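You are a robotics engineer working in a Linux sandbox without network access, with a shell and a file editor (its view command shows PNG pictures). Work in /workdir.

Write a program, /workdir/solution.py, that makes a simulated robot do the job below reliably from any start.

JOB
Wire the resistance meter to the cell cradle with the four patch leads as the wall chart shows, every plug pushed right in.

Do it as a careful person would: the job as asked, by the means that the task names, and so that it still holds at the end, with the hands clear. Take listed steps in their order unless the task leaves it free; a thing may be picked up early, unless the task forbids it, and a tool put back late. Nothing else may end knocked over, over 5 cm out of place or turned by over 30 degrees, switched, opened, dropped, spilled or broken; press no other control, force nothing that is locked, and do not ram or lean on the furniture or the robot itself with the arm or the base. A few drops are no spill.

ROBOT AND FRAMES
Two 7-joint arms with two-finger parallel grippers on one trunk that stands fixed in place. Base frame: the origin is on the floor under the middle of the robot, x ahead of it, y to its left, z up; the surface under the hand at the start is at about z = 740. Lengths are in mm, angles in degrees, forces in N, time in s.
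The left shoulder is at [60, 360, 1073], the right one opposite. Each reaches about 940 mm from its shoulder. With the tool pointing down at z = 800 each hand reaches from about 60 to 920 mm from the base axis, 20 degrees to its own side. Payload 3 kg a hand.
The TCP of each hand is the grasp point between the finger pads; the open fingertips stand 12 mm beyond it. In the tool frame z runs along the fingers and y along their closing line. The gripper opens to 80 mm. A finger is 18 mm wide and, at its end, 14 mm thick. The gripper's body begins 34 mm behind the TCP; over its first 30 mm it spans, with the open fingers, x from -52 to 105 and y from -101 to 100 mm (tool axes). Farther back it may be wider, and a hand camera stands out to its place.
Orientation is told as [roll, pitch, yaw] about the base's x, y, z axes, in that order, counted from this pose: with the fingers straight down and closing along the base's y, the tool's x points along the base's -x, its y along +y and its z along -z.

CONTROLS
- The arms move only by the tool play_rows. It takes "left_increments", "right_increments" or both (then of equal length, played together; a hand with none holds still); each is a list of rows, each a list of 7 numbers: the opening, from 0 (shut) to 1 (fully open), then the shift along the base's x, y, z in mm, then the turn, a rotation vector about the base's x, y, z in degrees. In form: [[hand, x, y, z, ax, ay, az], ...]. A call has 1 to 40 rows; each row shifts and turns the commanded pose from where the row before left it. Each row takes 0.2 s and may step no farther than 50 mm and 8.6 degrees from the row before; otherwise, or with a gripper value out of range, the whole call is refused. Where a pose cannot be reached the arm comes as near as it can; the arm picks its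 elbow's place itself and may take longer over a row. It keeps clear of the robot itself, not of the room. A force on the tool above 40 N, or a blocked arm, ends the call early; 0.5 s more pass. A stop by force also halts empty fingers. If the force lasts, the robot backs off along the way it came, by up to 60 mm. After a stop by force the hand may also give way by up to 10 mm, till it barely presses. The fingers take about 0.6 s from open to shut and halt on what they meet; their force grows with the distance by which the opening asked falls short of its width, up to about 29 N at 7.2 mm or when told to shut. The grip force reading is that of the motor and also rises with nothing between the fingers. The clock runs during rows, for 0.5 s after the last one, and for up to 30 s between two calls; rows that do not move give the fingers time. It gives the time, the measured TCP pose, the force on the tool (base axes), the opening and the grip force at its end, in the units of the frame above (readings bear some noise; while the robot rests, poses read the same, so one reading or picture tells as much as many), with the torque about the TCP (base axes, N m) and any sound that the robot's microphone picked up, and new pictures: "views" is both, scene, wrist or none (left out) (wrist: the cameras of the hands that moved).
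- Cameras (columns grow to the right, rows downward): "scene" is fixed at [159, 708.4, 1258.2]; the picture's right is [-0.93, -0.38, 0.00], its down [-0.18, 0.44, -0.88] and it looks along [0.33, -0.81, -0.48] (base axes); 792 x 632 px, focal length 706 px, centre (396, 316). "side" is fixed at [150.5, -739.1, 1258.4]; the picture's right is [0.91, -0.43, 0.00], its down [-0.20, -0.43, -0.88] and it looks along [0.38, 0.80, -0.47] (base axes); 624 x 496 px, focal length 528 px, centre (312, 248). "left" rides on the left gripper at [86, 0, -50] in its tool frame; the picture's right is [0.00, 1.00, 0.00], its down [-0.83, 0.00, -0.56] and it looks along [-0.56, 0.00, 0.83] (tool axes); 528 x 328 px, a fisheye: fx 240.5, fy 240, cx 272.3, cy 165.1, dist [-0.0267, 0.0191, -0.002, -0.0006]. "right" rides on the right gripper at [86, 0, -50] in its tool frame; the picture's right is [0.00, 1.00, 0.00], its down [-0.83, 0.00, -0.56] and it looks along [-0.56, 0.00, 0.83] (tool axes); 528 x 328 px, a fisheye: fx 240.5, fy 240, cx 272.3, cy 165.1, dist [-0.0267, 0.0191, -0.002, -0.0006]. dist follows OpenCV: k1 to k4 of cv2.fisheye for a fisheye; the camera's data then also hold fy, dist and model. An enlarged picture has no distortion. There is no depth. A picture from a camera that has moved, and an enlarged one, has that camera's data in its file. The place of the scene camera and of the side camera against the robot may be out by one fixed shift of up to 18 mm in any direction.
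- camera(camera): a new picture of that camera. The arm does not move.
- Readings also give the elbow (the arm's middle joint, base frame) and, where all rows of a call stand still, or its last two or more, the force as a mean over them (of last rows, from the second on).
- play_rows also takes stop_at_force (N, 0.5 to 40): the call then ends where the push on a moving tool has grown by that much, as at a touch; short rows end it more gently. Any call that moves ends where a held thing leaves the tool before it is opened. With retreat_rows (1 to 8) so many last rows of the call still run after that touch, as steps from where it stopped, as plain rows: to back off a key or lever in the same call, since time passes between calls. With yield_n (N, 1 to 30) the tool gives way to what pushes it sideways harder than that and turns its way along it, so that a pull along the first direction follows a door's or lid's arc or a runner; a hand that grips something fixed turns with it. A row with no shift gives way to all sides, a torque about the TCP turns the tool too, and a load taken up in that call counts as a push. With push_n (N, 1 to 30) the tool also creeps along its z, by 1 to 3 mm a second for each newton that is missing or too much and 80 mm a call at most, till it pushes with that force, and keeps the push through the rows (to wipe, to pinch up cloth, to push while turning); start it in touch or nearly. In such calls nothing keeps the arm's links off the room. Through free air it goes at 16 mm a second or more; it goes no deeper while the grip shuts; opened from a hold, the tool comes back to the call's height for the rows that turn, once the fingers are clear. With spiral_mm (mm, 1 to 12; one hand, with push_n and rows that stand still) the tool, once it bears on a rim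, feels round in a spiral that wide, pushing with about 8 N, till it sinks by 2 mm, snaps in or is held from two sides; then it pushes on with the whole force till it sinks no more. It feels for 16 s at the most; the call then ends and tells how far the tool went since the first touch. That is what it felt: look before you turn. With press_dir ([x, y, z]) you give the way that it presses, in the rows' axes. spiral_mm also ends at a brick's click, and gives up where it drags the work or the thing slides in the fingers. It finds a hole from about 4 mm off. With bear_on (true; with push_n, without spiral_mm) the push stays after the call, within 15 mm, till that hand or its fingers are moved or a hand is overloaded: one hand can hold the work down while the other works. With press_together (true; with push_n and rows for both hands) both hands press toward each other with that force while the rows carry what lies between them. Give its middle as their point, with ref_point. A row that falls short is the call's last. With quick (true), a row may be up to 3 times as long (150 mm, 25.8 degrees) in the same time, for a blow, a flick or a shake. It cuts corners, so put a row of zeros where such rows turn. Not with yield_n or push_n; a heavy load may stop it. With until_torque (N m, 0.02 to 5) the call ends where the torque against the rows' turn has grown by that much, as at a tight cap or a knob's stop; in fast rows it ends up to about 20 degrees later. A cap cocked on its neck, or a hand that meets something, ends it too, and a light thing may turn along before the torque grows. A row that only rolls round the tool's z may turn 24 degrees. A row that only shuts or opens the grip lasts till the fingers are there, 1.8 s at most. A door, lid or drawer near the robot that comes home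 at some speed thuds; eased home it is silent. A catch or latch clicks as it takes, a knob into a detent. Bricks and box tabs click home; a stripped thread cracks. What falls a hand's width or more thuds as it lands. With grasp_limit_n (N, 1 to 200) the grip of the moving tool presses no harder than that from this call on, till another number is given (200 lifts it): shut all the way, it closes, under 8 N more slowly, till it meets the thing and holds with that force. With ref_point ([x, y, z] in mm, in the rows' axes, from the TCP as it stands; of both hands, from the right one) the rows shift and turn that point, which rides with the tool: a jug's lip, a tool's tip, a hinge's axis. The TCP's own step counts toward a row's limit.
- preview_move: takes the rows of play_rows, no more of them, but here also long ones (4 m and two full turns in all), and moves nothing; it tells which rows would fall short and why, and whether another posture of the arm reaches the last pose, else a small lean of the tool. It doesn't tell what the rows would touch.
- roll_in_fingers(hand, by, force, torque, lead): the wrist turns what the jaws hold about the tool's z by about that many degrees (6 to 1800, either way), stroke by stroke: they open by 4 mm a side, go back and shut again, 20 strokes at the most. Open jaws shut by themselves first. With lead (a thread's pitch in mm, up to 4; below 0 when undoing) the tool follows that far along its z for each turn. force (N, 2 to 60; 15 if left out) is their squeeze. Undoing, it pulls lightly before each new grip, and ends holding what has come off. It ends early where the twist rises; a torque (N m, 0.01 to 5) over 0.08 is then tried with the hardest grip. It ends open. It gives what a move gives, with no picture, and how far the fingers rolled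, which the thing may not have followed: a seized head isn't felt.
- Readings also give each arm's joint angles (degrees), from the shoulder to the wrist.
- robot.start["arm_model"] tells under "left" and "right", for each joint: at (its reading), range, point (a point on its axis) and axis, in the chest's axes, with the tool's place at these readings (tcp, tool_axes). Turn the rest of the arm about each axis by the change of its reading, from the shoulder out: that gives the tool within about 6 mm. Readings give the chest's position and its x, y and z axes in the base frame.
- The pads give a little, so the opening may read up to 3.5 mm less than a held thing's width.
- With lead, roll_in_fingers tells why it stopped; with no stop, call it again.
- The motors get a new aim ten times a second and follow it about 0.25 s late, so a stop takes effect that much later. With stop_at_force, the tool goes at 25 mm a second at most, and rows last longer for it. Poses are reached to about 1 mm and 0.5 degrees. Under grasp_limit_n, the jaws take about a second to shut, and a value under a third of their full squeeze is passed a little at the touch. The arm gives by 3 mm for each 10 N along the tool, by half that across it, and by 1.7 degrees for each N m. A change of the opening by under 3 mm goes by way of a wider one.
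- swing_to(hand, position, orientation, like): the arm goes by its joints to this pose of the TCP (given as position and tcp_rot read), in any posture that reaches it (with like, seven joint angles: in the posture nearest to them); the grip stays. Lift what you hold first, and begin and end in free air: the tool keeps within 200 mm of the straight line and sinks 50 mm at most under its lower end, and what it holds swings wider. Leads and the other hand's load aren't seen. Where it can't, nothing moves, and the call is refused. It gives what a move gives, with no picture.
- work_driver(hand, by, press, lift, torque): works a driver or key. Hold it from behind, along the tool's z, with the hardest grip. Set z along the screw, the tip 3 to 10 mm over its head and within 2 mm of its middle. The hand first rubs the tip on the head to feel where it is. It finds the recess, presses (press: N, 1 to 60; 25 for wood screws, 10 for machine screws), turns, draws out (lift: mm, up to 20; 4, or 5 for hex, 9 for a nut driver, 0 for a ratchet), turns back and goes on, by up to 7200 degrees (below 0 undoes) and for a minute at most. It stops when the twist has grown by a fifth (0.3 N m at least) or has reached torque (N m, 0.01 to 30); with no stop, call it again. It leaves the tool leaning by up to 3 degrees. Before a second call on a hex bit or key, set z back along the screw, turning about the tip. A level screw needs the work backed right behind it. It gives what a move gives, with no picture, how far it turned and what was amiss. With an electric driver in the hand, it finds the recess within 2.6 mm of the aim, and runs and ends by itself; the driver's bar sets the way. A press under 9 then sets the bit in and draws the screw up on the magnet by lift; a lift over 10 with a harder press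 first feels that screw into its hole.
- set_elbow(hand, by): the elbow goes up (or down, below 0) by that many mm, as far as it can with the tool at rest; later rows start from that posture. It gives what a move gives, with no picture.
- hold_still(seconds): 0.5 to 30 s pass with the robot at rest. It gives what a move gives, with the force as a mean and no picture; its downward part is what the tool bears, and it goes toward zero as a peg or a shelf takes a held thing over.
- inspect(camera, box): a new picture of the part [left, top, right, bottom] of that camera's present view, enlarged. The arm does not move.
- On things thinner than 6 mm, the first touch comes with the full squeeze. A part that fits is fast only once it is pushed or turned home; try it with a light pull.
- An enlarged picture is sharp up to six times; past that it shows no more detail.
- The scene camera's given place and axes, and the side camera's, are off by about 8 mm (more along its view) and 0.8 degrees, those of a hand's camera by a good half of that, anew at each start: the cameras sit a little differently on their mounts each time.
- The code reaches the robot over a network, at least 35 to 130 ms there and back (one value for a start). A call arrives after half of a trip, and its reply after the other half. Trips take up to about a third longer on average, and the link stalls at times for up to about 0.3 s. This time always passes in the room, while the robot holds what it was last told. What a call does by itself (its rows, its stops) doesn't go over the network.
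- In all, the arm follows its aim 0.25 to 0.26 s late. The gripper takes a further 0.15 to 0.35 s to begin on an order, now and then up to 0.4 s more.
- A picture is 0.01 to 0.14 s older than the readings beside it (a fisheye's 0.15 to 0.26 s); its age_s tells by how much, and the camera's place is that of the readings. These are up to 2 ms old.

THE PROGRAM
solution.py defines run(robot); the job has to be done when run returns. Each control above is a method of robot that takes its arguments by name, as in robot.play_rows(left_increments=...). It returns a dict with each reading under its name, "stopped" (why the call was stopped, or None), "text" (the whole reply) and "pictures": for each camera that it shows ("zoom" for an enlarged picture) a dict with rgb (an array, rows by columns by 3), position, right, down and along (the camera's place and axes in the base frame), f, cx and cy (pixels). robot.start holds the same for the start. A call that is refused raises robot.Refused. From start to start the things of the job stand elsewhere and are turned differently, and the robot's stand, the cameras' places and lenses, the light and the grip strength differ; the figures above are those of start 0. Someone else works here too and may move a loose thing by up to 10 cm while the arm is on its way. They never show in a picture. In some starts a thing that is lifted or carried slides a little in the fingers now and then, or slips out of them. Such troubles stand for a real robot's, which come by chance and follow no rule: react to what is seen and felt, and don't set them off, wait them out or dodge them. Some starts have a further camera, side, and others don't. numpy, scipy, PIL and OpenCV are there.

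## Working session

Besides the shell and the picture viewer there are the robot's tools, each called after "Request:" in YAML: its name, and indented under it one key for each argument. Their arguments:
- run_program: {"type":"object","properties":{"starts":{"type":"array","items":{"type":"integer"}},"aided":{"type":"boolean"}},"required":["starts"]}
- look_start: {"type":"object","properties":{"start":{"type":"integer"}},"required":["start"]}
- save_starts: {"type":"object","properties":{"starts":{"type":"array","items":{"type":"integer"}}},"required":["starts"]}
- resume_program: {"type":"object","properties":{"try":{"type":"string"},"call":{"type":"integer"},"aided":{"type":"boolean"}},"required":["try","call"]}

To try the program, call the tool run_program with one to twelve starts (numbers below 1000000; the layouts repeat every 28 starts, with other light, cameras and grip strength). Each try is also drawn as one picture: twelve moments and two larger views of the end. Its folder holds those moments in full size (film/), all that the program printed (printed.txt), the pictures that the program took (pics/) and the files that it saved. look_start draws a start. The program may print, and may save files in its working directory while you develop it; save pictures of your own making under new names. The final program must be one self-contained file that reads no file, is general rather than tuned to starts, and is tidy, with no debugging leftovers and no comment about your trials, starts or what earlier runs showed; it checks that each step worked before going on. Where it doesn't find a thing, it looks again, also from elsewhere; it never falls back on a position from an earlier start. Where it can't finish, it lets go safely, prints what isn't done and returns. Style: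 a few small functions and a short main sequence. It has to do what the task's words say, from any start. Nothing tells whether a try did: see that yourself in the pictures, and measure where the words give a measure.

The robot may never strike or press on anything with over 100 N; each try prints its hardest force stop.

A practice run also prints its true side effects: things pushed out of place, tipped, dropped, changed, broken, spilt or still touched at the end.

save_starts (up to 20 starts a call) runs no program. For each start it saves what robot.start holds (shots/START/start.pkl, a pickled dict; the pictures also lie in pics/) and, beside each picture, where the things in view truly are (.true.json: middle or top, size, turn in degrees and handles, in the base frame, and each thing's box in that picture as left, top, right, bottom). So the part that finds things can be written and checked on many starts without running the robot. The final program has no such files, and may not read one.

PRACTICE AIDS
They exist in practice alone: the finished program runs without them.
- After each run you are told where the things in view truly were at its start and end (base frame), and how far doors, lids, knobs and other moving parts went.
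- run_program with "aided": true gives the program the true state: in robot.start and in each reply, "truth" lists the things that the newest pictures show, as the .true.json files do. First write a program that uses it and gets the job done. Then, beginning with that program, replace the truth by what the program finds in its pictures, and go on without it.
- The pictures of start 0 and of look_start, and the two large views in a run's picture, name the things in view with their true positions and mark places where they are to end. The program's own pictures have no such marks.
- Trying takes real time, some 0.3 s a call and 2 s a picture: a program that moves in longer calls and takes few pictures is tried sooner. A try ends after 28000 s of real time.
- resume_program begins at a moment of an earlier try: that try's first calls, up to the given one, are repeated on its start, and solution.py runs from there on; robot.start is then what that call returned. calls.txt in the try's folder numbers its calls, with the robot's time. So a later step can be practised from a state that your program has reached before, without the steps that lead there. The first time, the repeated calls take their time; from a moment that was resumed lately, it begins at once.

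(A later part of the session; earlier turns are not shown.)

Request:
run_program:
  starts: [18,17,1,3,4,7,9,10,11,13,14,15]
  aided: true

```text
start 18: the program ran to its end; ended at 773 s after 325 calls; force stops 1, the hardest at 40 N; side effects: none; picture: runs/023_start18/film.png
truly, at the start (base frame, mm): red patch lead middle [337.0, 54.0, 742.0]; red banana plug middle [336.0, 308.0, 746.0], turned -2.0 degrees; red banana plug middle [374.0, -191.0, 746.0], turned -8.0 degrees; yellow patch lead middle [285.0, 2.0, 742.0]; yellow banana plug middle [278.0, 261.0, 746.0], turned 1.0 degrees; yellow banana plug middle [290.0, -257.0, 746.0], turned 1.0 degrees; blue patch lead middle [486.0, -90.0, 742.0]; blue banana plug middle [425.0, 161.0, 746.0], turned 13.0 degrees; blue banana plug middle [542.0, -343.0, 746.0], turned 19.0 degrees; black patch lead middle [377.0, 44.0, 743.0]; black banana plug middle [415.0, 299.0, 746.0], turned -9.0 degrees; black banana plug middle [334.0, -211.0, 746.0], turned -5.0 degrees; resistance meter middle [535.0, 70.0, 797.0], turned -90.0 degrees; blue relay middle [513.0, -443.0, 773.0], turned -90.0 degrees; blue relay middle [463.0, -443.0, 773.0], turned -90.0 degrees; blue relay middle [513.0, -507.0, 773.0], turned -90.0 degrees
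truly, at the end (base frame, mm): red patch lead middle [404.0, -55.0, 763.0]; red banana plug middle [474.0, 124.0, 785.0], turned -90.0 degrees; red banana plug middle [474.0, -232.0, 785.0], turned 90.0 degrees; yellow patch lead middle [355.0, -59.0, 762.0]; yellow banana plug middle [474.0, 88.0, 785.0], turned -89.0 degrees; yellow banana plug middle [475.0, -197.0, 785.0], turned 77.0 degrees; blue patch lead middle [355.0, -86.0, 760.0]; blue banana plug middle [474.0, 52.0, 785.0], turned -88.0 degrees; blue banana plug middle [474.0, -161.0, 785.0], turned 90.0 degrees; black patch lead middle [377.0, -53.0, 759.0]; black banana plug middle [474.0, 16.0, 785.0], turned -90.0 degrees; black banana plug middle [474.0, -125.0, 785.0], turned 89.0 degrees; cell cradle middle [536.0, -179.0, 795.0], turned -90.0 degrees; resistance meter middle [535.0, 70.0, 797.0], turned -90.0 degrees; red blade fuse middle [420.0, -443.0, 765.0], turned -90.0 degrees; orange blade fuse middle [383.0, -443.0, 765.0], turned -90.0 degrees

start 17: the program ran to its end; ended at 1372 s after 718 calls; force stops 0; side effects: none; picture: runs/023_start17/film.png
truly, at the start (base frame, mm): red patch lead middle [421.0, 86.0, 742.0]; red banana plug middle [442.0, 344.0, 746.0], turned -5.0 degrees; red banana plug middle [396.0, -172.0, 746.0], turned -5.0 degrees; yellow patch lead middle [355.0, 120.0, 742.0]; yellow banana plug middle [397.0, 373.0, 746.0], turned -9.0 degrees; yellow banana plug middle [320.0, -133.0, 746.0], turned -1.0 degrees; blue patch lead middle [468.0, -62.0, 743.0]; blue banana plug middle [400.0, 183.0, 746.0], turned 27.0 degrees; blue banana plug middle [499.0, -318.0, 746.0], turned 6.0 degrees; black patch lead middle [309.0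, -1.0, 744.0]; black banana plug middle [338.0, 249.0, 746.0], turned -1.0 degrees; black banana plug middle [306.0, -248.0, 746.0], turned 17.0 degrees; cell cradle middle [493.0, -127.0, 795.0], turned -90.0 degrees; resistance meter middle [535.0, 120.0, 797.0], turned -90.0 degrees; blue relay middle [513.0, -393.0, 773.0], turned -90.0 degrees; blue relay middle [463.0, -393.0, 773.0], turned -90.0 degrees
truly, at the end (base frame, mm): red patch lead middle [333.0, 36.0, 751.0]; red banana plug middle [228.0, 87.0, 657.0], turned 81.0 degrees; red banana plug middle [391.0, -157.0, 746.0], turned -155.0 degrees; yellow patch lead middle [407.0, -6.0, 757.0]; yellow banana plug middle [474.0, 138.0, 785.0], turned -90.0 degrees; yellow banana plug middle [474.0, -143.0, 785.0], turned 88.0 degrees; blue patch lead middle [375.0, 5.0, 760.0]; blue banana plug middle [474.0, 102.0, 785.0], turned 89.0 degrees; blue banana plug middle [475.0, -107.0, 785.0], turned 90.0 degrees; black patch lead middle [350.0, -3.0, 760.0]; black banana plug middle [474.0, 66.0, 785.0], turned -90.0 degrees; black banana plug middle [475.0, -71.0, 785.0], turned 91.0 degrees; resistance meter middle [535.0, 120.0, 797.0], turned -90.0 degrees; cell cradle middle [536.0, -125.0, 795.0], turned -90.0 degrees; red blade fuse middle [420.0, -393.0, 765.0], turned -90.0 degrees; orange blade fuse middle [383.0, -393.0, 765.0], turned -90.0 degrees

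start 1: the program ran to its end; ended at 909 s after 375 calls; force stops 0; side effects: none; picture: runs/023_start1/film.png
truly, at the start (base frame, mm): red patch lead middle [426.0, 15.0, 743.0]; red banana plug middle [396.0, 271.0, 746.0], turned 6.0 degrees; red banana plug middle [476.0, -237.0, 746.0], turned 17.0 degrees; yellow patch lead middle [287.0, 1.0, 742.0]; yellow banana plug middle [279.0, 259.0, 746.0], turned 1.0 degrees; yellow banana plug middle [291.0, -259.0, 746.0], turned 1.0 degrees; blue patch lead middle [455.0, -98.0, 742.0]; blue banana plug middle [461.0, 160.0, 746.0], turned -2.0 degrees; blue banana plug middle [445.0, -357.0, 746.0], turned -2.0 degrees; black patch lead middle [323.0, -83.0, 742.0]; black banana plug middle [293.0, 174.0, 746.0], turned 9.0 degrees; black banana plug middle [349.0, -341.0, 746.0], turned 6.0 degrees; resistance meter middle [535.0, 70.0, 797.0], turned -90.0 degrees; cell cradle middle [535.0, -180.0, 795.0], turned -90.0 degrees; blue relay middle [513.0, -443.0, 773.0], turned -90.0 degrees; blue relay middle [463.0, -443.0, 773.0], turned -90.0 degrees
truly, at the end (base frame, mm): red patch lead middle [379.0, -46.0, 758.0]; red banana plug middle [474.0, 124.0, 785.0], turned -89.0 degrees; red banana plug middle [474.0, -234.0, 785.0], turned -90.0 degrees; yellow patch lead middle [355.0, -63.0, 764.0]; yellow banana plug middle [474.0, 88.0, 785.0], turned -90.0 degrees; yellow banana plug middle [474.0, -198.0, 785.0], turned -90.0 degrees; blue patch lead middle [385.0, -7.0, 764.0]; blue banana plug middle [474.0, 52.0, 785.0], turned -90.0 degrees; blue banana plug middle [474.0, -162.0, 785.0], turned -90.0 degrees; black patch lead middle [359.0, -61.0, 760.0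]; black banana plug middle [474.0, 16.0, 785.0], turned -90.0 degrees; black banana plug middle [474.0, -126.0, 785.0], turned 91.0 degrees; cell cradle middle [535.0, -180.0, 795.0], turned -90.0 degrees; resistance meter middle [535.0, 70.0, 797.0], turned -90.0 degrees; red blade fuse middle [420.0, -443.0, 765.0], turned -90.0 degrees; orange blade fuse middle [383.0, -443.0, 765.0], turned -90.0 degrees

start 3: the program ran to its end; ended at 1446 s after 641 calls; force stops 1, the hardest at 40 N; side effects: kw red lead is still touched; picture: runs/023_start3/film.png
truly, at the start (base frame, mm): red patch lead middle [418.0, -80.0, 745.0]; red banana plug middle [380.0, 173.0, 746.0], turned -4.0 degrees; red banana plug middle [463.0, -334.0, 746.0], turned -169.0 degrees; yellow patch lead middle [409.0, 15.0, 742.0]; yellow banana plug middle [426.0, 270.0, 746.0], turned 2.0 degrees; yellow banana plug middle [403.0, -241.0, 746.0], turned 7.0 degrees; blue patch lead middle [428.0, -51.0, 744.0]; blue banana plug middle [443.0, 197.0, 746.0], turned 7.0 degrees; blue banana plug middle [430.0, -298.0, 746.0], turned 14.0 degrees; black patch lead middle [347.0, -69.0, 742.0]; black banana plug middle [343.0, 190.0, 746.0], turned 0.0 degrees; black banana plug middle [346.0, -328.0, 746.0], turned 0.0 degrees; resistance meter middle [535.0, 70.0, 797.0], turned -90.0 degrees; cell cradle middle [535.0, -180.0, 795.0], turned -90.0 degrees; blue relay middle [513.0, -443.0, 773.0], turned -90.0 degrees; blue relay middle [463.0, -443.0, 773.0], turned -90.0 degrees
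truly, at the end (base frame, mm): red patch lead middle [383.0, -164.0, 895.0]; red banana plug middle [392.0, -205.0, 761.0], turned -95.0 degrees; red banana plug middle [407.0, -202.0, 777.0], turned -164.0 degrees; yellow patch lead middle [369.0, -65.0, 769.0]; yellow banana plug middle [474.0, 88.0, 785.0], turned -90.0 degrees; yellow banana plug middle [474.0, -198.0, 785.0], turned 90.0 degrees; blue patch lead middle [387.0, -58.0, 761.0]; blue banana plug middle [474.0, 52.0, 785.0], turned -90.0 degrees; blue banana plug middle [474.0, -162.0, 785.0], turned 89.0 degrees; black patch lead middle [382.0, -90.0, 762.0]; black banana plug middle [474.0, 16.0, 785.0], turned -90.0 degrees; black banana plug middle [474.0, -126.0, 785.0], turned 91.0 degrees; cell cradle middle [535.0, -180.0, 795.0], turned -90.0 degrees; resistance meter middle [535.0, 70.0, 797.0], turned -90.0 degrees; red blade fuse middle [420.0, -443.0, 765.0], turned -90.0 degrees; orange blade fuse middle [383.0, -443.0, 765.0], turned -90.0 degrees

start 4: the program ran to its end; ended at 1027 s after 426 calls; force stops 0; side effects: none; picture: runs/023_start4/film.png
truly, at the start (base frame, mm): red patch lead middle [400.0, -89.0, 743.0]; red banana plug middle [388.0, 168.0, 746.0], turned 1.0 degrees; red banana plug middle [399.0, -348.0, 746.0], turned -178.0 degrees; yellow patch lead middle [309.0, -26.0, 742.0]; yellow banana plug middle [296.0, 233.0, 746.0], turned 2.0 degrees; yellow banana plug middle [317.0, -285.0, 746.0], turned 2.0 degrees; blue patch lead middle [420.0, -16.0, 742.0]; blue banana plug middle [414.0, 240.0, 746.0], turned -3.0 degrees; blue banana plug middle [410.0, -273.0, 746.0], turned 1.0 degrees; black patch lead middle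 [415.0, 49.0, 743.0]; black banana plug middle [466.0, 302.0, 746.0], turned -10.0 degrees; black banana plug middle [350.0, -201.0, 746.0], turned -13.0 degrees; resistance meter middle [535.0, 70.0, 797.0], turned -90.0 degrees; cell cradle middle [535.0, -180.0, 795.0], turned -90.0 degrees; blue relay middle [463.0, -443.0, 773.0], turned -90.0 degrees; blue relay middle [513.0, -443.0, 773.0], turned -90.0 degrees
truly, at the end (base frame, mm): red patch lead middle [372.0, -58.0, 764.0]; red banana plug middle [474.0, 124.0, 785.0], turned -90.0 degrees; red banana plug middle [474.0, -234.0, 785.0], turned 91.0 degrees; yellow patch lead middle [368.0, -34.0, 764.0]; yellow banana plug middle [474.0, 88.0, 785.0], turned 90.0 degrees; yellow banana plug middle [474.0, -198.0, 785.0], turned 90.0 degrees; blue patch lead middle [362.0, -46.0, 760.0]; blue banana plug middle [474.0, 52.0, 785.0], turned 90.0 degrees; blue banana plug middle [474.0, -162.0, 785.0], turned 89.0 degrees; black patch lead middle [355.0, -11.0, 758.0]; black banana plug middle [474.0, 16.0, 785.0], turned 91.0 degrees; black banana plug middle [474.0, -126.0, 785.0], turned -90.0 degrees; cell cradle middle [535.0, -180.0, 795.0], turned -90.0 degrees; resistance meter middle [535.0, 70.0, 797.0], turned -90.0 degrees; red blade fuse middle [420.0, -443.0, 765.0], turned -90.0 degrees; orange blade fuse middle [383.0, -443.0, 765.0], turned -90.0 degrees

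start 7: the program ran to its end; ended at 2116 s after 804 calls; force stops 2, the hardest at 40 N; side effects: none; picture: runs/023_start7/film.png
truly, at the start (base frame, mm): red patch lead middle [443.0, 31.0, 742.0]; red banana plug middle [499.0, 283.0, 746.0], turned -12.0 degrees; red banana plug middle [380.0, -219.0, 746.0], turned -13.0 degrees; yellow patch lead middle [366.0, 57.0, 742.0]; yellow banana plug middle [406.0, 313.0, 746.0], turned -9.0 degrees; yellow banana plug middle [321.0, -198.0, 746.0], turned -9.0 degrees; blue patch lead middle [454.0, 62.0, 744.0]; blue banana plug middle [454.0, 318.0, 746.0], turned 2.0 degrees; blue banana plug middle [456.0, -186.0, 746.0], turned -22.0 degrees; black patch lead middle [462.0, -85.0, 743.0]; black banana plug middle [442.0, 168.0, 746.0], turned 6.0 degrees; black banana plug middle [456.0, -342.0, 746.0], turned 0.0 degrees; resistance meter middle [535.0, 70.0, 797.0], turned -90.0 degrees; cell cradle middle [535.0, -180.0, 795.0], turned -90.0 degrees; blue relay middle [513.0, -443.0, 773.0], turned -90.0 degrees; blue relay middle [463.0, -443.0, 773.0], turned -90.0 degrees
truly, at the end (base frame, mm): red patch lead middle [367.0, 64.0, 759.0]; red banana plug middle [340.0, 211.0, 746.0], turned 159.0 degrees; red banana plug middle [406.0, 104.0, 748.0], turned 139.0 degrees; yellow patch lead middle [384.0, -60.0, 775.0]; yellow banana plug middle [474.0, 88.0, 785.0], turned 90.0 degrees; yellow banana plug middle [473.0, -200.0, 785.0], turned -90.0 degrees; blue patch lead middle [374.0, -13.0, 755.0]; blue banana plug middle [474.0, 52.0, 785.0], turned -96.0 degrees; blue banana plug middle [473.0, -164.0, 785.0], turned -88.0 degrees; black patch lead middle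 [349.0, -47.0, 758.0]; black banana plug middle [474.0, 16.0, 785.0], turned 90.0 degrees; black banana plug middle [472.0, -128.0, 785.0], turned 91.0 degrees; cell cradle middle [534.0, -181.0, 795.0], turned -89.0 degrees; resistance meter middle [535.0, 70.0, 797.0], turned -90.0 degrees; red blade fuse middle [420.0, -443.0, 765.0], turned -90.0 degrees; blue relay middle [463.0, -443.0, 773.0], turned -90.0 degrees

start 9: the program ran to its end; ended at 858 s after 356 calls; force stops 0; side effects: none; picture: runs/023_start9/film.png
truly, at the start (base frame, mm): red patch lead middle [499.0, 51.0, 743.0]; red banana plug middle [502.0, 306.0, 746.0], turned -1.0 degrees; red banana plug middle [489.0, -206.0, 746.0], turned 1.0 degrees; yellow patch lead middle [411.0, 63.0, 742.0]; yellow banana plug middle [398.0, 321.0, 746.0], turned 3.0 degrees; yellow banana plug middle [421.0, -196.0, 746.0], turned 3.0 degrees; blue patch lead middle [558.0, 112.0, 742.0]; blue banana plug middle [555.0, 371.0, 746.0], turned 0.0 degrees; blue banana plug middle [557.0, -147.0, 746.0], turned 0.0 degrees; black patch lead middle [499.0, 29.0, 742.0]; black banana plug middle [439.0, 281.0, 746.0], turned 12.0 degrees; black banana plug middle [554.0, -225.0, 746.0], turned 12.0 degrees; blue relay middle [613.0, -343.0, 773.0], turned -90.0 degrees; resistance meter middle [635.0, 170.0, 797.0], turned -90.0 degrees; cell cradle middle [635.0, -80.0, 795.0], turned -90.0 degrees; blue relay middle [563.0, -343.0, 773.0], turned -90.0 degrees
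truly, at the end (base frame, mm): red patch lead middle [485.0, 51.0, 760.0]; red banana plug middle [574.0, 224.0, 785.0], turned -90.0 degrees; red banana plug middle [574.0, -134.0, 785.0], turned -89.0 degrees; yellow patch lead middle [459.0, 36.0, 758.0]; yellow banana plug middle [574.0, 188.0, 785.0], turned -90.0 degrees; yellow banana plug middle [574.0, -98.0, 785.0], turned 94.0 degrees; blue patch lead middle [512.0, 84.0, 759.0]; blue banana plug middle [574.0, 152.0, 785.0], turned -90.0 degrees; blue banana plug middle [574.0, -62.0, 785.0], turned 90.0 degrees; black patch lead middle [508.0, 93.0, 755.0]; black banana plug middle [574.0, 116.0, 785.0], turned -90.0 degrees; black banana plug middle [574.0, -26.0, 785.0], turned 89.0 degrees; orange blade fuse middle [483.0, -343.0, 765.0], turned -90.0 degrees; controller module middle [423.0, -375.0, 762.0], turned -90.0 degrees; red blade fuse middle [520.0, -343.0, 765.0], turned -90.0 degrees; resistance meter middle [635.0, 170.0, 797.0], turned -90.0 degrees

start 10: the program ran to its end; ended at 1738 s after 697 calls; force stops 3, the hardest at 40 N; side effects: none; picture: runs/023_start10/film.png
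truly, at the start (base frame, mm): red patch lead middle [397.0, 25.0, 742.0]; red banana plug middle [385.0, 284.0, 746.0], turned 2.0 degrees; red banana plug middle [404.0, -234.0, 746.0], turned 2.0 degrees; yellow patch lead middle [304.0, 13.0, 742.0]; yellow banana plug middle [291.0, 271.0, 746.0], turned 2.0 degrees; yellow banana plug middle [312.0, -246.0, 746.0], turned 2.0 degrees; blue patch lead middle [444.0, -30.0, 742.0]; blue banana plug middle [449.0, 229.0, 746.0], turned -1.0 degrees; blue banana plug middle [436.0, -289.0, 746.0], turned -1.0 degrees; black patch lead middle [355.0, 31.0, 742.0]; black banana plug middle [336.0, 289.0, 746.0], turned 4.0 degrees; black banana plug middle [371.0, -228.0, 746.0], turned 4.0 degrees; resistance meter middle [535.0, 70.0, 797.0], turned -90.0 degrees; cell cradle middle [534.0, -186.0, 795.0], turned -90.0 degrees; blue relay middle [513.0, -443.0, 773.0], turned -90.0 degrees; blue relay middle [463.0, -443.0, 773.0], turned -90.0 degrees
truly, at the end (base frame, mm): red patch lead middle [377.0, -65.0, 759.0]; red banana plug middle [474.0, 124.0, 785.0], turned 90.0 degrees; red banana plug middle [475.0, -240.0, 785.0], turned 90.0 degrees; yellow patch lead middle [388.0, -25.0, 765.0]; yellow banana plug middle [474.0, 88.0, 785.0], turned -87.0 degrees; yellow banana plug middle [474.0, -204.0, 785.0], turned -91.0 degrees; blue patch lead middle [411.0, -50.0, 755.0]; blue banana plug middle [474.0, 52.0, 785.0], turned -90.0 degrees; blue banana plug middle [474.0, -168.0, 785.0], turned -90.0 degrees; black patch lead middle [410.0, -34.0, 756.0]; black banana plug middle [474.0, 16.0, 785.0], turned -90.0 degrees; black banana plug middle [474.0, -132.0, 785.0], turned 90.0 degrees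; cell cradle middle [535.0, -186.0, 795.0], turned -90.0 degrees; resistance meter middle [535.0, 70.0, 797.0], turned -90.0 degrees; red blade fuse middle [420.0, -443.0, 765.0], turned -90.0 degrees; orange blade fuse middle [383.0, -443.0, 765.0], turned -90.0 degrees

start 11: the program ran to its end; ended at 1142 s after 445 calls; force stops 0; side effects: none; picture: runs/023_start11/film.png
truly, at the start (base frame, mm): red patch lead middle [358.0, 16.0, 742.0]; red banana plug middle [342.0, 274.0, 746.0], turned 3.0 degrees; red banana plug middle [371.0, -243.0, 746.0], turned 3.0 degrees; yellow patch lead middle [282.0, -77.0, 742.0]; yellow banana plug middle [275.0, 182.0, 746.0], turned 1.0 degrees; yellow banana plug middle [285.0, -336.0, 746.0], turned 1.0 degrees; blue patch lead middle [452.0, 37.0, 742.0]; blue banana plug middle [486.0, 293.0, 746.0], turned -8.0 degrees; blue banana plug middle [414.0, -220.0, 746.0], turned -8.0 degrees; black patch lead middle [472.0, -37.0, 742.0]; black banana plug middle [492.0, 220.0, 747.0], turned 11.0 degrees; black banana plug middle [448.0, -296.0, 746.0], turned -5.0 degrees; cell cradle middle [514.0, -152.0, 795.0], turned -90.0 degrees; blue relay middle [513.0, -443.0, 773.0], turned -90.0 degrees; blue relay middle [463.0, -443.0, 773.0], turned -90.0 degrees; red blade fuse middle [420.0, -443.0, 765.0], turned -90.0 degrees
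truly, at the end (base frame, mm): red patch lead middle [369.0, -49.0, 758.0]; red banana plug middle [474.0, 124.0, 785.0], turned -92.0 degrees; red banana plug middle [474.0, -206.0, 785.0], turned 90.0 degrees; yellow patch lead middle [351.0, -49.0, 760.0]; yellow banana plug middle [474.0, 88.0, 785.0], turned -91.0 degrees; yellow banana plug middle [475.0, -170.0, 785.0], turned 91.0 degrees; blue patch lead middle [393.0, 9.0, 757.0]; blue banana plug middle [474.0, 52.0, 785.0], turned -90.0 degrees; blue banana plug middle [475.0, -134.0, 785.0], turned 90.0 degrees; black patch lead middle [412.0, 19.0, 759.0]; black banana plug middle [474.0, 16.0, 785.0], turned 90.0 degrees; black banana plug middle [474.0, -98.0, 785.0], turned -90.0 degrees; cell cradle middle [536.0, -152.0, 795.0], turned -90.0 degrees; resistance meter middle [535.0, 70.0, 797.0], turned -90.0 degrees; red blade fuse middle [420.0, -443.0, 765.0], turned -90.0 degrees; blue relay middle [463.0, -443.0, 773.0], turned -90.0 degrees

start 13: the program ran to its end; ended at 1133 s after 478 calls; force stops 1, the hardest at 40 N; side effects: none; picture: runs/023_start13/film.png
truly, at the start (base frame, mm): red patch lead middle [406.0, 71.0, 742.0]; red banana plug middle [425.0, 329.0, 746.0], turned -5.0 degrees; red banana plug middle [383.0, -187.0, 746.0], turned -5.0 degrees; yellow patch lead middle [331.0, 75.0, 742.0]; yellow banana plug middle [369.0, 325.0, 746.0], turned -10.0 degrees; yellow banana plug middle [300.0, -174.0, 746.0], turned 6.0 degrees; blue patch lead middle [429.0, -60.0, 742.0]; blue banana plug middle [435.0, 199.0, 746.0], turned -2.0 degrees; blue banana plug middle [419.0, -319.0, 746.0], turned -2.0 degrees; black patch lead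 middle [318.0, -32.0, 743.0]; black banana plug middle [282.0, 225.0, 746.0], turned 8.0 degrees; black banana plug middle [354.0, -289.0, 746.0], turned 8.0 degrees; cell cradle middle [500.0, -129.0, 795.0], turned -91.0 degrees; blue relay middle [513.0, -393.0, 773.0], turned -90.0 degrees; blue relay middle [463.0, -393.0, 773.0], turned -90.0 degrees; resistance meter middle [535.0, 120.0, 797.0], turned -90.0 degrees
truly, at the end (base frame, mm): red patch lead middle [373.0, -8.0, 767.0]; red banana plug middle [474.0, 174.0, 785.0], turned -91.0 degrees; red banana plug middle [474.0, -184.0, 785.0], turned -89.0 degrees; yellow patch lead middle [371.0, -14.0, 764.0]; yellow banana plug middle [474.0, 138.0, 785.0], turned -90.0 degrees; yellow banana plug middle [475.0, -148.0, 785.0], turned 90.0 degrees; blue patch lead middle [362.0, -42.0, 760.0]; blue banana plug middle [474.0, 102.0, 785.0], turned -89.0 degrees; blue banana plug middle [474.0, -112.0, 785.0], turned 90.0 degrees; black patch lead middle [354.0, 21.0, 757.0]; black banana plug middle [474.0, 66.0, 785.0], turned 89.0 degrees; black banana plug middle [474.0, -76.0, 785.0], turned -92.0 degrees; resistance meter middle [535.0, 120.0, 797.0], turned -90.0 degrees; cell cradle middle [536.0, -130.0, 795.0], turned -90.0 degrees; red blade fuse middle [420.0, -393.0, 765.0], turned -90.0 degrees; orange blade fuse middle [383.0, -393.0, 765.0], turned -90.0 degrees

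start 14: the program ran to its end; ended at 697 s after 559 calls; force stops 0; side effects: none; picture: runs/023_start14/film.png
truly, at the start (base frame, mm): red patch lead middle [402.0, 22.0, 742.0]; red banana plug middle [416.0, 281.0, 746.0], turned -4.0 degrees; red banana plug middle [384.0, -236.0, 746.0], turned -4.0 degrees; yellow patch lead middle [313.0, 49.0, 742.0]; yellow banana plug middle [333.0, 307.0, 746.0], turned -5.0 degrees; yellow banana plug middle [288.0, -209.0, 746.0], turned -5.0 degrees; blue patch lead middle [416.0, -63.0, 742.0]; blue banana plug middle [431.0, 196.0, 746.0], turned -4.0 degrees; blue banana plug middle [397.0, -321.0, 746.0], turned -4.0 degrees; black patch lead middle [329.0, -45.0, 742.0]; black banana plug middle [364.0, 211.0, 746.0], turned -8.0 degrees; black banana plug middle [291.0, -302.0, 746.0], turned -8.0 degrees; cell cradle middle [508.0, -175.0, 795.0], turned -89.0 degrees; resistance meter middle [535.0, 70.0, 797.0], turned -90.0 degrees; blue relay middle [513.0, -443.0, 773.0], turned -90.0 degrees; blue relay middle [463.0, -443.0, 773.0], turned -90.0 degrees
truly, at the end (base frame, mm): red patch lead middle [402.0, 22.0, 742.0]; red banana plug middle [416.0, 281.0, 746.0], turned -4.0 degrees; red banana plug middle [384.0, -236.0, 746.0], turned -4.0 degrees; yellow patch lead middle [313.0, 49.0, 742.0]; yellow banana plug middle [333.0, 307.0, 746.0], turned -5.0 degrees; yellow banana plug middle [288.0, -209.0, 746.0], turned -5.0 degrees; blue patch lead middle [416.0, -63.0, 742.0]; blue banana plug middle [431.0, 196.0, 746.0], turned -4.0 degrees; blue banana plug middle [397.0, -321.0, 746.0], turned -4.0 degrees; black patch lead middle [329.0, -45.0, 742.0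]; black banana plug middle [364.0, 211.0, 746.0], turned -8.0 degrees; black banana plug middle [291.0, -302.0, 746.0], turned -8.0 degrees; cell cradle middle [536.0, -173.0, 795.0], turned -90.0 degrees; resistance meter middle [535.0, 70.0, 797.0], turned -90.0 degrees; red blade fuse middle [420.0, -443.0, 765.0], turned -90.0 degrees; blue relay middle [463.0, -443.0, 773.0], turned -90.0 degrees

start 15: the program ran to its end; ended at 2218 s after 886 calls; force stops 2, the hardest at 40 N; side effects: none; picture: runs/023_start15/film.png
truly, at the start (base frame, mm): red patch lead middle [389.0, -67.0, 744.0]; red banana plug middle [389.0, 191.0, 746.0], turned -1.0 degrees; red banana plug middle [391.0, -325.0, 746.0], turned 0.0 degrees; yellow patch lead middle [307.0, 14.0, 742.0]; yellow banana plug middle [293.0, 272.0, 746.0], turned 3.0 degrees; yellow banana plug middle [318.0, -245.0, 746.0], turned 3.0 degrees; blue patch lead middle [408.0, 78.0, 743.0]; blue banana plug middle [395.0, 335.0, 746.0], turned 3.0 degrees; blue banana plug middle [418.0, -179.0, 746.0], turned 2.0 degrees; black patch lead middle [345.0, -97.0, 742.0]; black banana plug middle [339.0, 162.0, 746.0], turned 1.0 degrees; black banana plug middle [346.0, -356.0, 746.0], turned 1.0 degrees; cell cradle middle [535.0, -180.0, 795.0], turned -90.0 degrees; blue relay middle [463.0, -443.0, 773.0], turned -90.0 degrees; blue relay middle [513.0, -443.0, 773.0], turned -90.0 degrees; red blade fuse middle [420.0, -443.0, 765.0], turned -90.0 degrees
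truly, at the end (base frame, mm): red patch lead middle [385.0, -55.0, 761.0]; red banana plug middle [474.0, 124.0, 785.0], turned -90.0 degrees; red banana plug middle [474.0, -234.0, 785.0], turned 125.0 degrees; yellow patch lead middle [357.0, -55.0, 759.0]; yellow banana plug middle [474.0, 89.0, 785.0], turned -90.0 degrees; yellow banana plug middle [474.0, -198.0, 785.0], turned 91.0 degrees; blue patch lead middle [356.0, 45.0, 748.0]; blue banana plug middle [340.0, 206.0, 746.0], turned -51.0 degrees; blue banana plug middle [402.0, -180.0, 746.0], turned 22.0 degrees; black patch lead middle [345.0, -73.0, 758.0]; black banana plug middle [474.0, 16.0, 785.0], turned -89.0 degrees; black banana plug middle [474.0, -126.0, 785.0], turned 91.0 degrees; cell cradle middle [536.0, -180.0, 795.0], turned -90.0 degrees; resistance meter middle [535.0, 70.0, 797.0], turned -90.0 degrees; red blade fuse middle [420.0, -443.0, 765.0], turned -90.0 degrees; orange blade fuse middle [383.0, -443.0, 765.0], turned -90.0 degrees
```

```bash
cd /workdir/dev; ls; cat lg.sh; wc -l p*.py; ls ../runs | tail -15
```

```text
base.py
base2.py
build.sh
c1.py
c2.py
c3.py
c4.py
c5.py
cal.py
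data.py
e1.py
e2.py
e3.py
e4.py
e5.py
e6.py
e7.py
e8.py
ed.py
ev.py
kin.py
lay.py
lg.sh
mont.py
old1
old2
old3
p1_core.py
p2_box.py
p3_see.py
p4_plan.py
p5_act.py
pics.py
prog.py
rec.py
rs.py
sv.py
t1.py
t2.py
t3.py
t4.py
t5.py
t6.py
t7.py
t8.py
t9.py
truth.py
u1.py
x1.py
x2.py
#!/bin/bash
# lg.sh RUN : steps of a run
grep -E '^(==|>>|Trace|  File|[A-Za-z]*Error)' /workdir/runs/$1/log.txt | grep -v -E '>> (outs|cell|push .* True)|let_go' | sed -e 's/, /,/g' -e 's/^== //' -e 's/hold//' -e 's/\.\.\[.*\]$//' | cut -c1-130
   184 p1_core.py
   126 p2_box.py
   256 p3_see.py
   271 p4_plan.py
   347 p5_act.py
     9 pics.py
  1184 prog.py
  2377 total
022_start17
022_start18
022_start6
023_start1
023_start10
023_start11
023_start13
023_start14
023_start15
023_start17
023_start18
023_start3
023_start4
023_start7
023_start9
```

```bash
cd /workdir/dev; cat p1_core.py p2_box.py
```

```text
"""Wire the resistance meter to the cell cradle with the four patch leads.

Lengths are in mm, angles in degrees, forces in N, all in the base frame.
A hand's pose is (x, y, z, heading, lean): the heading is the way its camera
side faces, and the lean tips the hand back from there.
"""
from contextlib import suppress
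from copy import copy
from itertools import islice

import cv2
import numpy as np
from scipy.optimize import least_squares
from scipy.sparse import coo_matrix
from scipy.sparse.csgraph import dijkstra
from scipy.spatial.transform import Rotation

# The wall chart: each lead's socket, counted from the left, on the meter (FORCE+,
# SENSE+, SENSE-, FORCE-; the left hand's box) and on the cradle (A to D; the right hand's).
WIRING = {
    "black": {"left": 3, "right": 0},
    "blue": {"left": 2, "right": 1},
    "yellow": {"left": 1, "right": 2},
    "red": {"left": 0, "right": 3},
}
SIDE = {"left": 1, "right": -1}
OTHER = {"left": "right", "right": "left"}
TABLE = 740.0
UP = np.array([0.0, 0.0, 1.0])


class Trouble(Exception):
    """A step did not work."""


# ---------------------------------------------------------------- geometry

def towards(heading):
    return np.array([np.cos(np.radians(heading)), np.sin(np.radians(heading)), 0.0])


def heading_of(vector):
    return np.degrees(np.arctan2(vector[..., 1], vector[..., 0]))


def wrap(angle, middle=0.0):
    return (angle - middle + 180) % 360 - 180 + middle


def tool_axes(heading, lean, roll=0.0):
    turn = Rotation.from_euler("xyz", [roll, lean, heading - 180], degrees=True)
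    return turn.as_matrix() @ np.diag([-1.0, 1.0, -1.0])


def nearer_hand(point):
    return "left" if point[1] > 0 else "right"


def lattice(*spans):
    """All combinations of the given coordinates, one point a row."""
    return np.stack(np.meshgrid(*spans, indexing="ij"), -1).reshape(-1, len(spans)).astype(float)


class View:
    """An enlarged picture, its camera's place corrected by a mount error."""

    def __init__(self, picture, mount, fingertips=()):
        self.picture, self.fingertips = picture, list(fingertips)
        self.rgb = np.asarray(picture["rgb"], np.float32)
        given = np.array([picture[k] for k in ("right", "down", "along")], float).T
        given = Rotation.from_matrix(given).as_matrix()
        self.origin = np.array(picture["position"], float) + given @ mount[:3]
        self.axes = given @ Rotation.from_rotvec(mount[3:], degrees=True).as_matrix()
        self.focal = picture["f"]
        self.middle = np.array([picture["cx"], picture["cy"]], float)

    def pixel(self, points):
        local = (points - self.origin) @ self.axes
        return self.middle + self.focal * local[..., :2] / np.maximum(local[..., 2:], 1.0)

    def on_level(self, pixels, height):
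        """Where the rays through these pixels meet a level plane."""
        flat = (np.asarray(pixels, float) - self.middle) / self.focal
        rays = np.concatenate([flat, np.ones_like(flat[..., :1])], -1) @ self.axes.T
        return self.origin + rays * (height - self.origin[2]) / rays[..., 2:]

    def sample(self, points, image=None):
        """The picture's values at a grid of points, zero outside it."""
        where = self.pixel(points).astype(np.float32)
        return cv2.remap(self.rgb if image is None else image, where, None, cv2.INTER_LINEAR)


class Arm:
    """One arm with its gripper and camera; keeps track of the commanded pose."""

    def __init__(self, robot, name):
        self.robot, self.name = robot, name
        self.side = SIDE[name]
        self.reply = robot.start
        self.opening = 80.0
        self.mount = np.zeros(6)
        self.taken_at = None
        self.take_stock()

    def read(self, key):
        return np.array(self.reply[f"{self.name}_{key}"], float)

    @property
    def pose(self):
        _, lean, yaw = self.read("tcp_rot")
        return np.r_[self.read("position"), wrap(yaw + 180, 60 * self.side), lean]

    def take_stock(self):
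        """Go on from the measured pose."""
        self.aim, self.roll = self.pose, self.read("tcp_rot")[0]

    def rows(self, poses, step):
        """The rows that lead through the poses, and the last pose in full."""
        rows, last, axes = [], self.aim, tool_axes(*self.aim[3:], self.roll)
        for pose in poses:
            pose = np.r_[pose, last[len(pose):]]
            change = pose - last
            count = int(np.ceil(max(np.linalg.norm(change[:3]) / step, np.hypot(*change[3:]) / 8, 1)))
            for between in np.linspace(last, pose, count + 1)[1:]:
                turn = Rotation.from_matrix(tool_axes(*between[3:]) @ axes.T).as_rotvec(degrees=True)
                rows.append([self.opening / 80, *change[:3] / count, *turn])
                axes = tool_axes(*between[3:])
            last = pose
        return [[float(v) for v in row] for row in rows], last

    def move(self, *poses, step=40, rest=2, **options):
        """Go through the poses; true if the last one was reached without a stop."""
        rows, goal = self.rows(poses, step)
        rows += [[self.opening / 80, 0, 0, 0, 0, 0, 0]] * rest
        for first in range(0, len(rows), 40):
            part = {f"{self.name}_increments": rows[first:first + 40]}
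            self.reply = self.robot.play_rows(**part, **options)
            if self.reply["stopped"]:
                break
        off = np.linalg.norm(self.pose[:3] - goal[:3])
        askew = np.abs(wrap(self.pose[3:] - goal[3:])).max()
        self.aim, self.roll = goal, 0.0
        if self.reply["stopped"] or off > 4 or askew > 3:
            self.take_stock()
        return not self.reply["stopped"] and off < 12 and askew < 5

    def shift(self, change, **options):
        return self.move(self.aim[:len(change)] + change, **options)

    def settle(self, pose):
        """Go to a pose and take out what is left of the position's error."""
        reached = self.move(pose, stop_at_force=8)
        for _ in range(2):
            miss = pose[:3] - self.pose[:3]
            if reached and np.linalg.norm(miss) > 1.2:
                reached = self.shift(miss, stop_at_force=8)
        return reached

    def untwist(self, joints):
        """Bring the arm back near these joint angles if it has strayed from them; the hand stays."""
        if np.abs(self.read("joint angles") - joints).max() > 35:
            with suppress(self.robot.Refused):
                self.reply = self.robot.swing_to(hand=self.name, position=self.read("position").tolist(),
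                                                 orientation=self.read("tcp_rot").tolist(), like=list(joints))
                self.take_stock()

    def press(self, direction, force, **options):
        """Creep along a direction till the tool pushes with this force."""
        self.move(self.aim, push_n=force, press_dir=direction.tolist(), **options)
        self.take_stock()

    def grip(self, opening):
        self.opening = opening
        self.move(self.aim, rest=0)

    def holds(self, width):
        """Whether the fingers are closed on something of this width."""
        return max(self.opening + 0.8, width - 3) < self.read("finger_gap") < width + 1

    def look(self, box):
        reply = self.robot.inspect(camera=self.name, box=list(box))
        tip = lattice([-11, 11], self.opening / 2 + np.array([-2, 18]), [-12, 14])
        fingertips = [self.pose[:3] + tip * [1, side, 1] @ tool_axes(*self.pose[3:]).T for side in (1, -1)]
        return View(reply["pictures"]["zoom"], self.mount, fingertips)


# ------------------------------------------------------ meter and cradle

SOCKET_HEIGHT = TABLE + 45
SOCKET_PLACES = np.array([54.0, 18.0, -18.0, -54.0])
BOX_DEPTH, BOX_HALF_WIDTH = 100.0, 90.0


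class Box:
    """The meter or the cradle: the middle of its socket row, and its heading."""

    def __init__(self, name, height, lever, washer_tint):
        self.name, self.top = name, TABLE + height
        self.lever = lever  # how far behind the face a finger meets the box's highest part
        self.washer_tint = np.float32(washer_tint)
        self.middle, self.heading = None, 0.0

    def at(self, inward, leftward, height=None):
        """Points given in the box's own axes, from the middle of its face."""
        inward, leftward, z = np.broadcast_arrays(inward, leftward, height or self.middle[2])
        flat = inward[..., None] * towards(self.heading) + leftward[..., None] * towards(self.heading + 90)
        return flat + self.middle * [1, 1, 0] + z[..., None] * UP

    def outline(self, margin=0.0, height=TABLE):
        back, half = BOX_DEPTH + margin, BOX_HALF_WIDTH + margin
        return self.at([-margin, -margin, back, back], [half, -half, -half, half], height)


def whitened(view):
    """The picture in units of the table's colour."""
    high, low = view.rgb.max(-1), view.rgb.min(-1)
    plain = low > 0.68 * high
    plain &= high > 0.7 * np.percentile(high[plain], 95)
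    return view.rgb / np.median(view.rgb[plain], axis=0)


def largest_patch(mask):
    """The pixels (column, row) of a mask's largest connected part."""
    count, labels, stats, _ = cv2.connectedComponentsWithStats(mask.astype(np.uint8))
    if count < 2:
        return np.zeros((0, 2))
    return np.argwhere(labels == 1 + stats[1:, cv2.CC_STAT_AREA].argmax())[:, ::-1]


def spot_cradle(view, cradle):
    """Place the cradle roughly, by the teal cell on its top."""
    red, green, blue = whitened(view).transpose(2, 0, 1)
    patch = largest_patch((green > 1.6 * red) & (green > 0.85 * blue) & (green > 0.35) & (blue > 1.4 * red))
    if len(patch) < 300:
        return False
    points = view.on_level(patch, TABLE + 100)[:, :2]
    centre, size, angle = cv2.minAreaRect(points.astype(np.float32))
    cradle.heading = (angle + (90 if size[0] > size[1] else 0) + 90) % 180 - 90
    cradle.middle = np.r_[centre, SOCKET_HEIGHT] - BOX_DEPTH / 2 * towards(cradle.heading)
    return 60 < max(size) < 85


def spot_meter(view, meter):
    """Place the meter roughly, by the green display on its face."""
    red, green, blue = cv2.blur(whitened(view), (5, 5)).transpose(2, 0, 1)
    patch = largest_patch((green > 1.03 * red) & (green > 1.1 * blue) & (green > 0.1) & (green < 0.7))
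    if len(patch) < 800:
        return False
    meter.middle = view.on_level(patch.mean(0), TABLE + 90) * [1, 1, 0] + [0, -25, SOCKET_HEIGHT]
    return True


def washer_scores(view, box, inward, leftward, reach):
    """How much each place near a point of the face looks like a socket's washer; and the places."""
    down, right = np.mgrid[-reach[1] - 10:reach[1] + 10.1:0.25, -reach[0] - 10:reach[0] + 10.1:0.25]
    points = box.at(inward, leftward - right) - down[..., None] * UP
    face = cv2.GaussianBlur(view.sample(points) @ box.washer_tint, (0, 0), 1.5)
    radius = np.hypot(*np.mgrid[-10:10.1:0.25, -10:10.1:0.25])
    washer = np.interp(radius, [4.4, 5.5, 7.8, 8.9], [0, 1, 1, 0]).astype(np.float32)
    counted = ((radius > 4.3) & (radius < 10)).astype(np.float32)
    scores = cv2.matchTemplate(face, washer, cv2.TM_CCOEFF_NORMED, mask=counted)
    return np.where(np.abs(scores) < 1, scores, 0), points[40:-40, 40:-40]


def peak(view, scores, points):
    """The best score and its pixel."""
    weights = np.maximum(scores - 0.9 * scores.max(), 1e-9)
    return np.r_[scores.max(), view.pixel(np.tensordot(weights, points, 2) / weights.sum())]


def find_socket(view, box, leftward):
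    """The place of the socket near this point of the face, or None."""
    score, *pixel = peak(view, *washer_scores(view, box, 0, leftward, (7, 7)))
    return view.on_level(pixel, SOCKET_HEIGHT) if score > 0.5 else None


def socket_row(view, box, places, inward):
    """The scores and pixels of the best row of sockets on a face that stands that much farther back."""
    scores, points = washer_scores(view, box, inward, 0, (90, 35))
    spread = cv2.dilate(scores, np.ones((25, 33), np.uint8)) + 0.1 * scores
    total = sum(np.roll(spread, int(4 * place), axis=1) for place in places)[12:-12, 232:-232]
    row, column = np.unravel_index(total.argmax(), total.shape)
    windows = [np.s_[row:row + 25, column + 216 - int(4 * place):column + 249 - int(4 * place)] for place in places]
    return np.array([peak(view, scores[window], points[window]) for window in windows])


def find_sockets(view, box, places):
    """Move the box to where the picture shows these open sockets; their pixels, or None."""
    rows = [socket_row(view, box, places, inward) for inward in range(-15, 16, 3)]
    best = max(rows, key=lambda row: row[:, 0].sum())
    if best[:, 0].min() < 0.6:
        return None
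    sockets = view.on_level(best[:, 1:], SOCKET_HEIGHT)
    if len(places) > 2:
        box.heading = heading_of(sockets[0] - sockets[-1]) - 90
    box.middle = box.middle + (sockets - box.at(0, places)).mean(0)
    return best[:, 1:]


def fit_mount(arm, box, sightings):
    """Find the camera's mount error and the box's place from several sightings."""
    def misses(values):
        box.middle, box.heading = np.r_[values[6:8], SOCKET_HEIGHT], values[8]
        sockets = box.at(0, SOCKET_PLACES)
        seen = [View(view.picture, values[:6]).pixel(sockets) - pixels for view, pixels in sightings]
        return np.r_[np.ravel(seen), values[:3] / 20, values[3:6] / 2]

    fit = least_squares(misses, np.r_[arm.mount, box.middle[:2], box.heading], loss="soft_l1")
    arm.mount = fit.x[:6]
    return np.sqrt(np.mean(misses(fit.x) ** 2))
```

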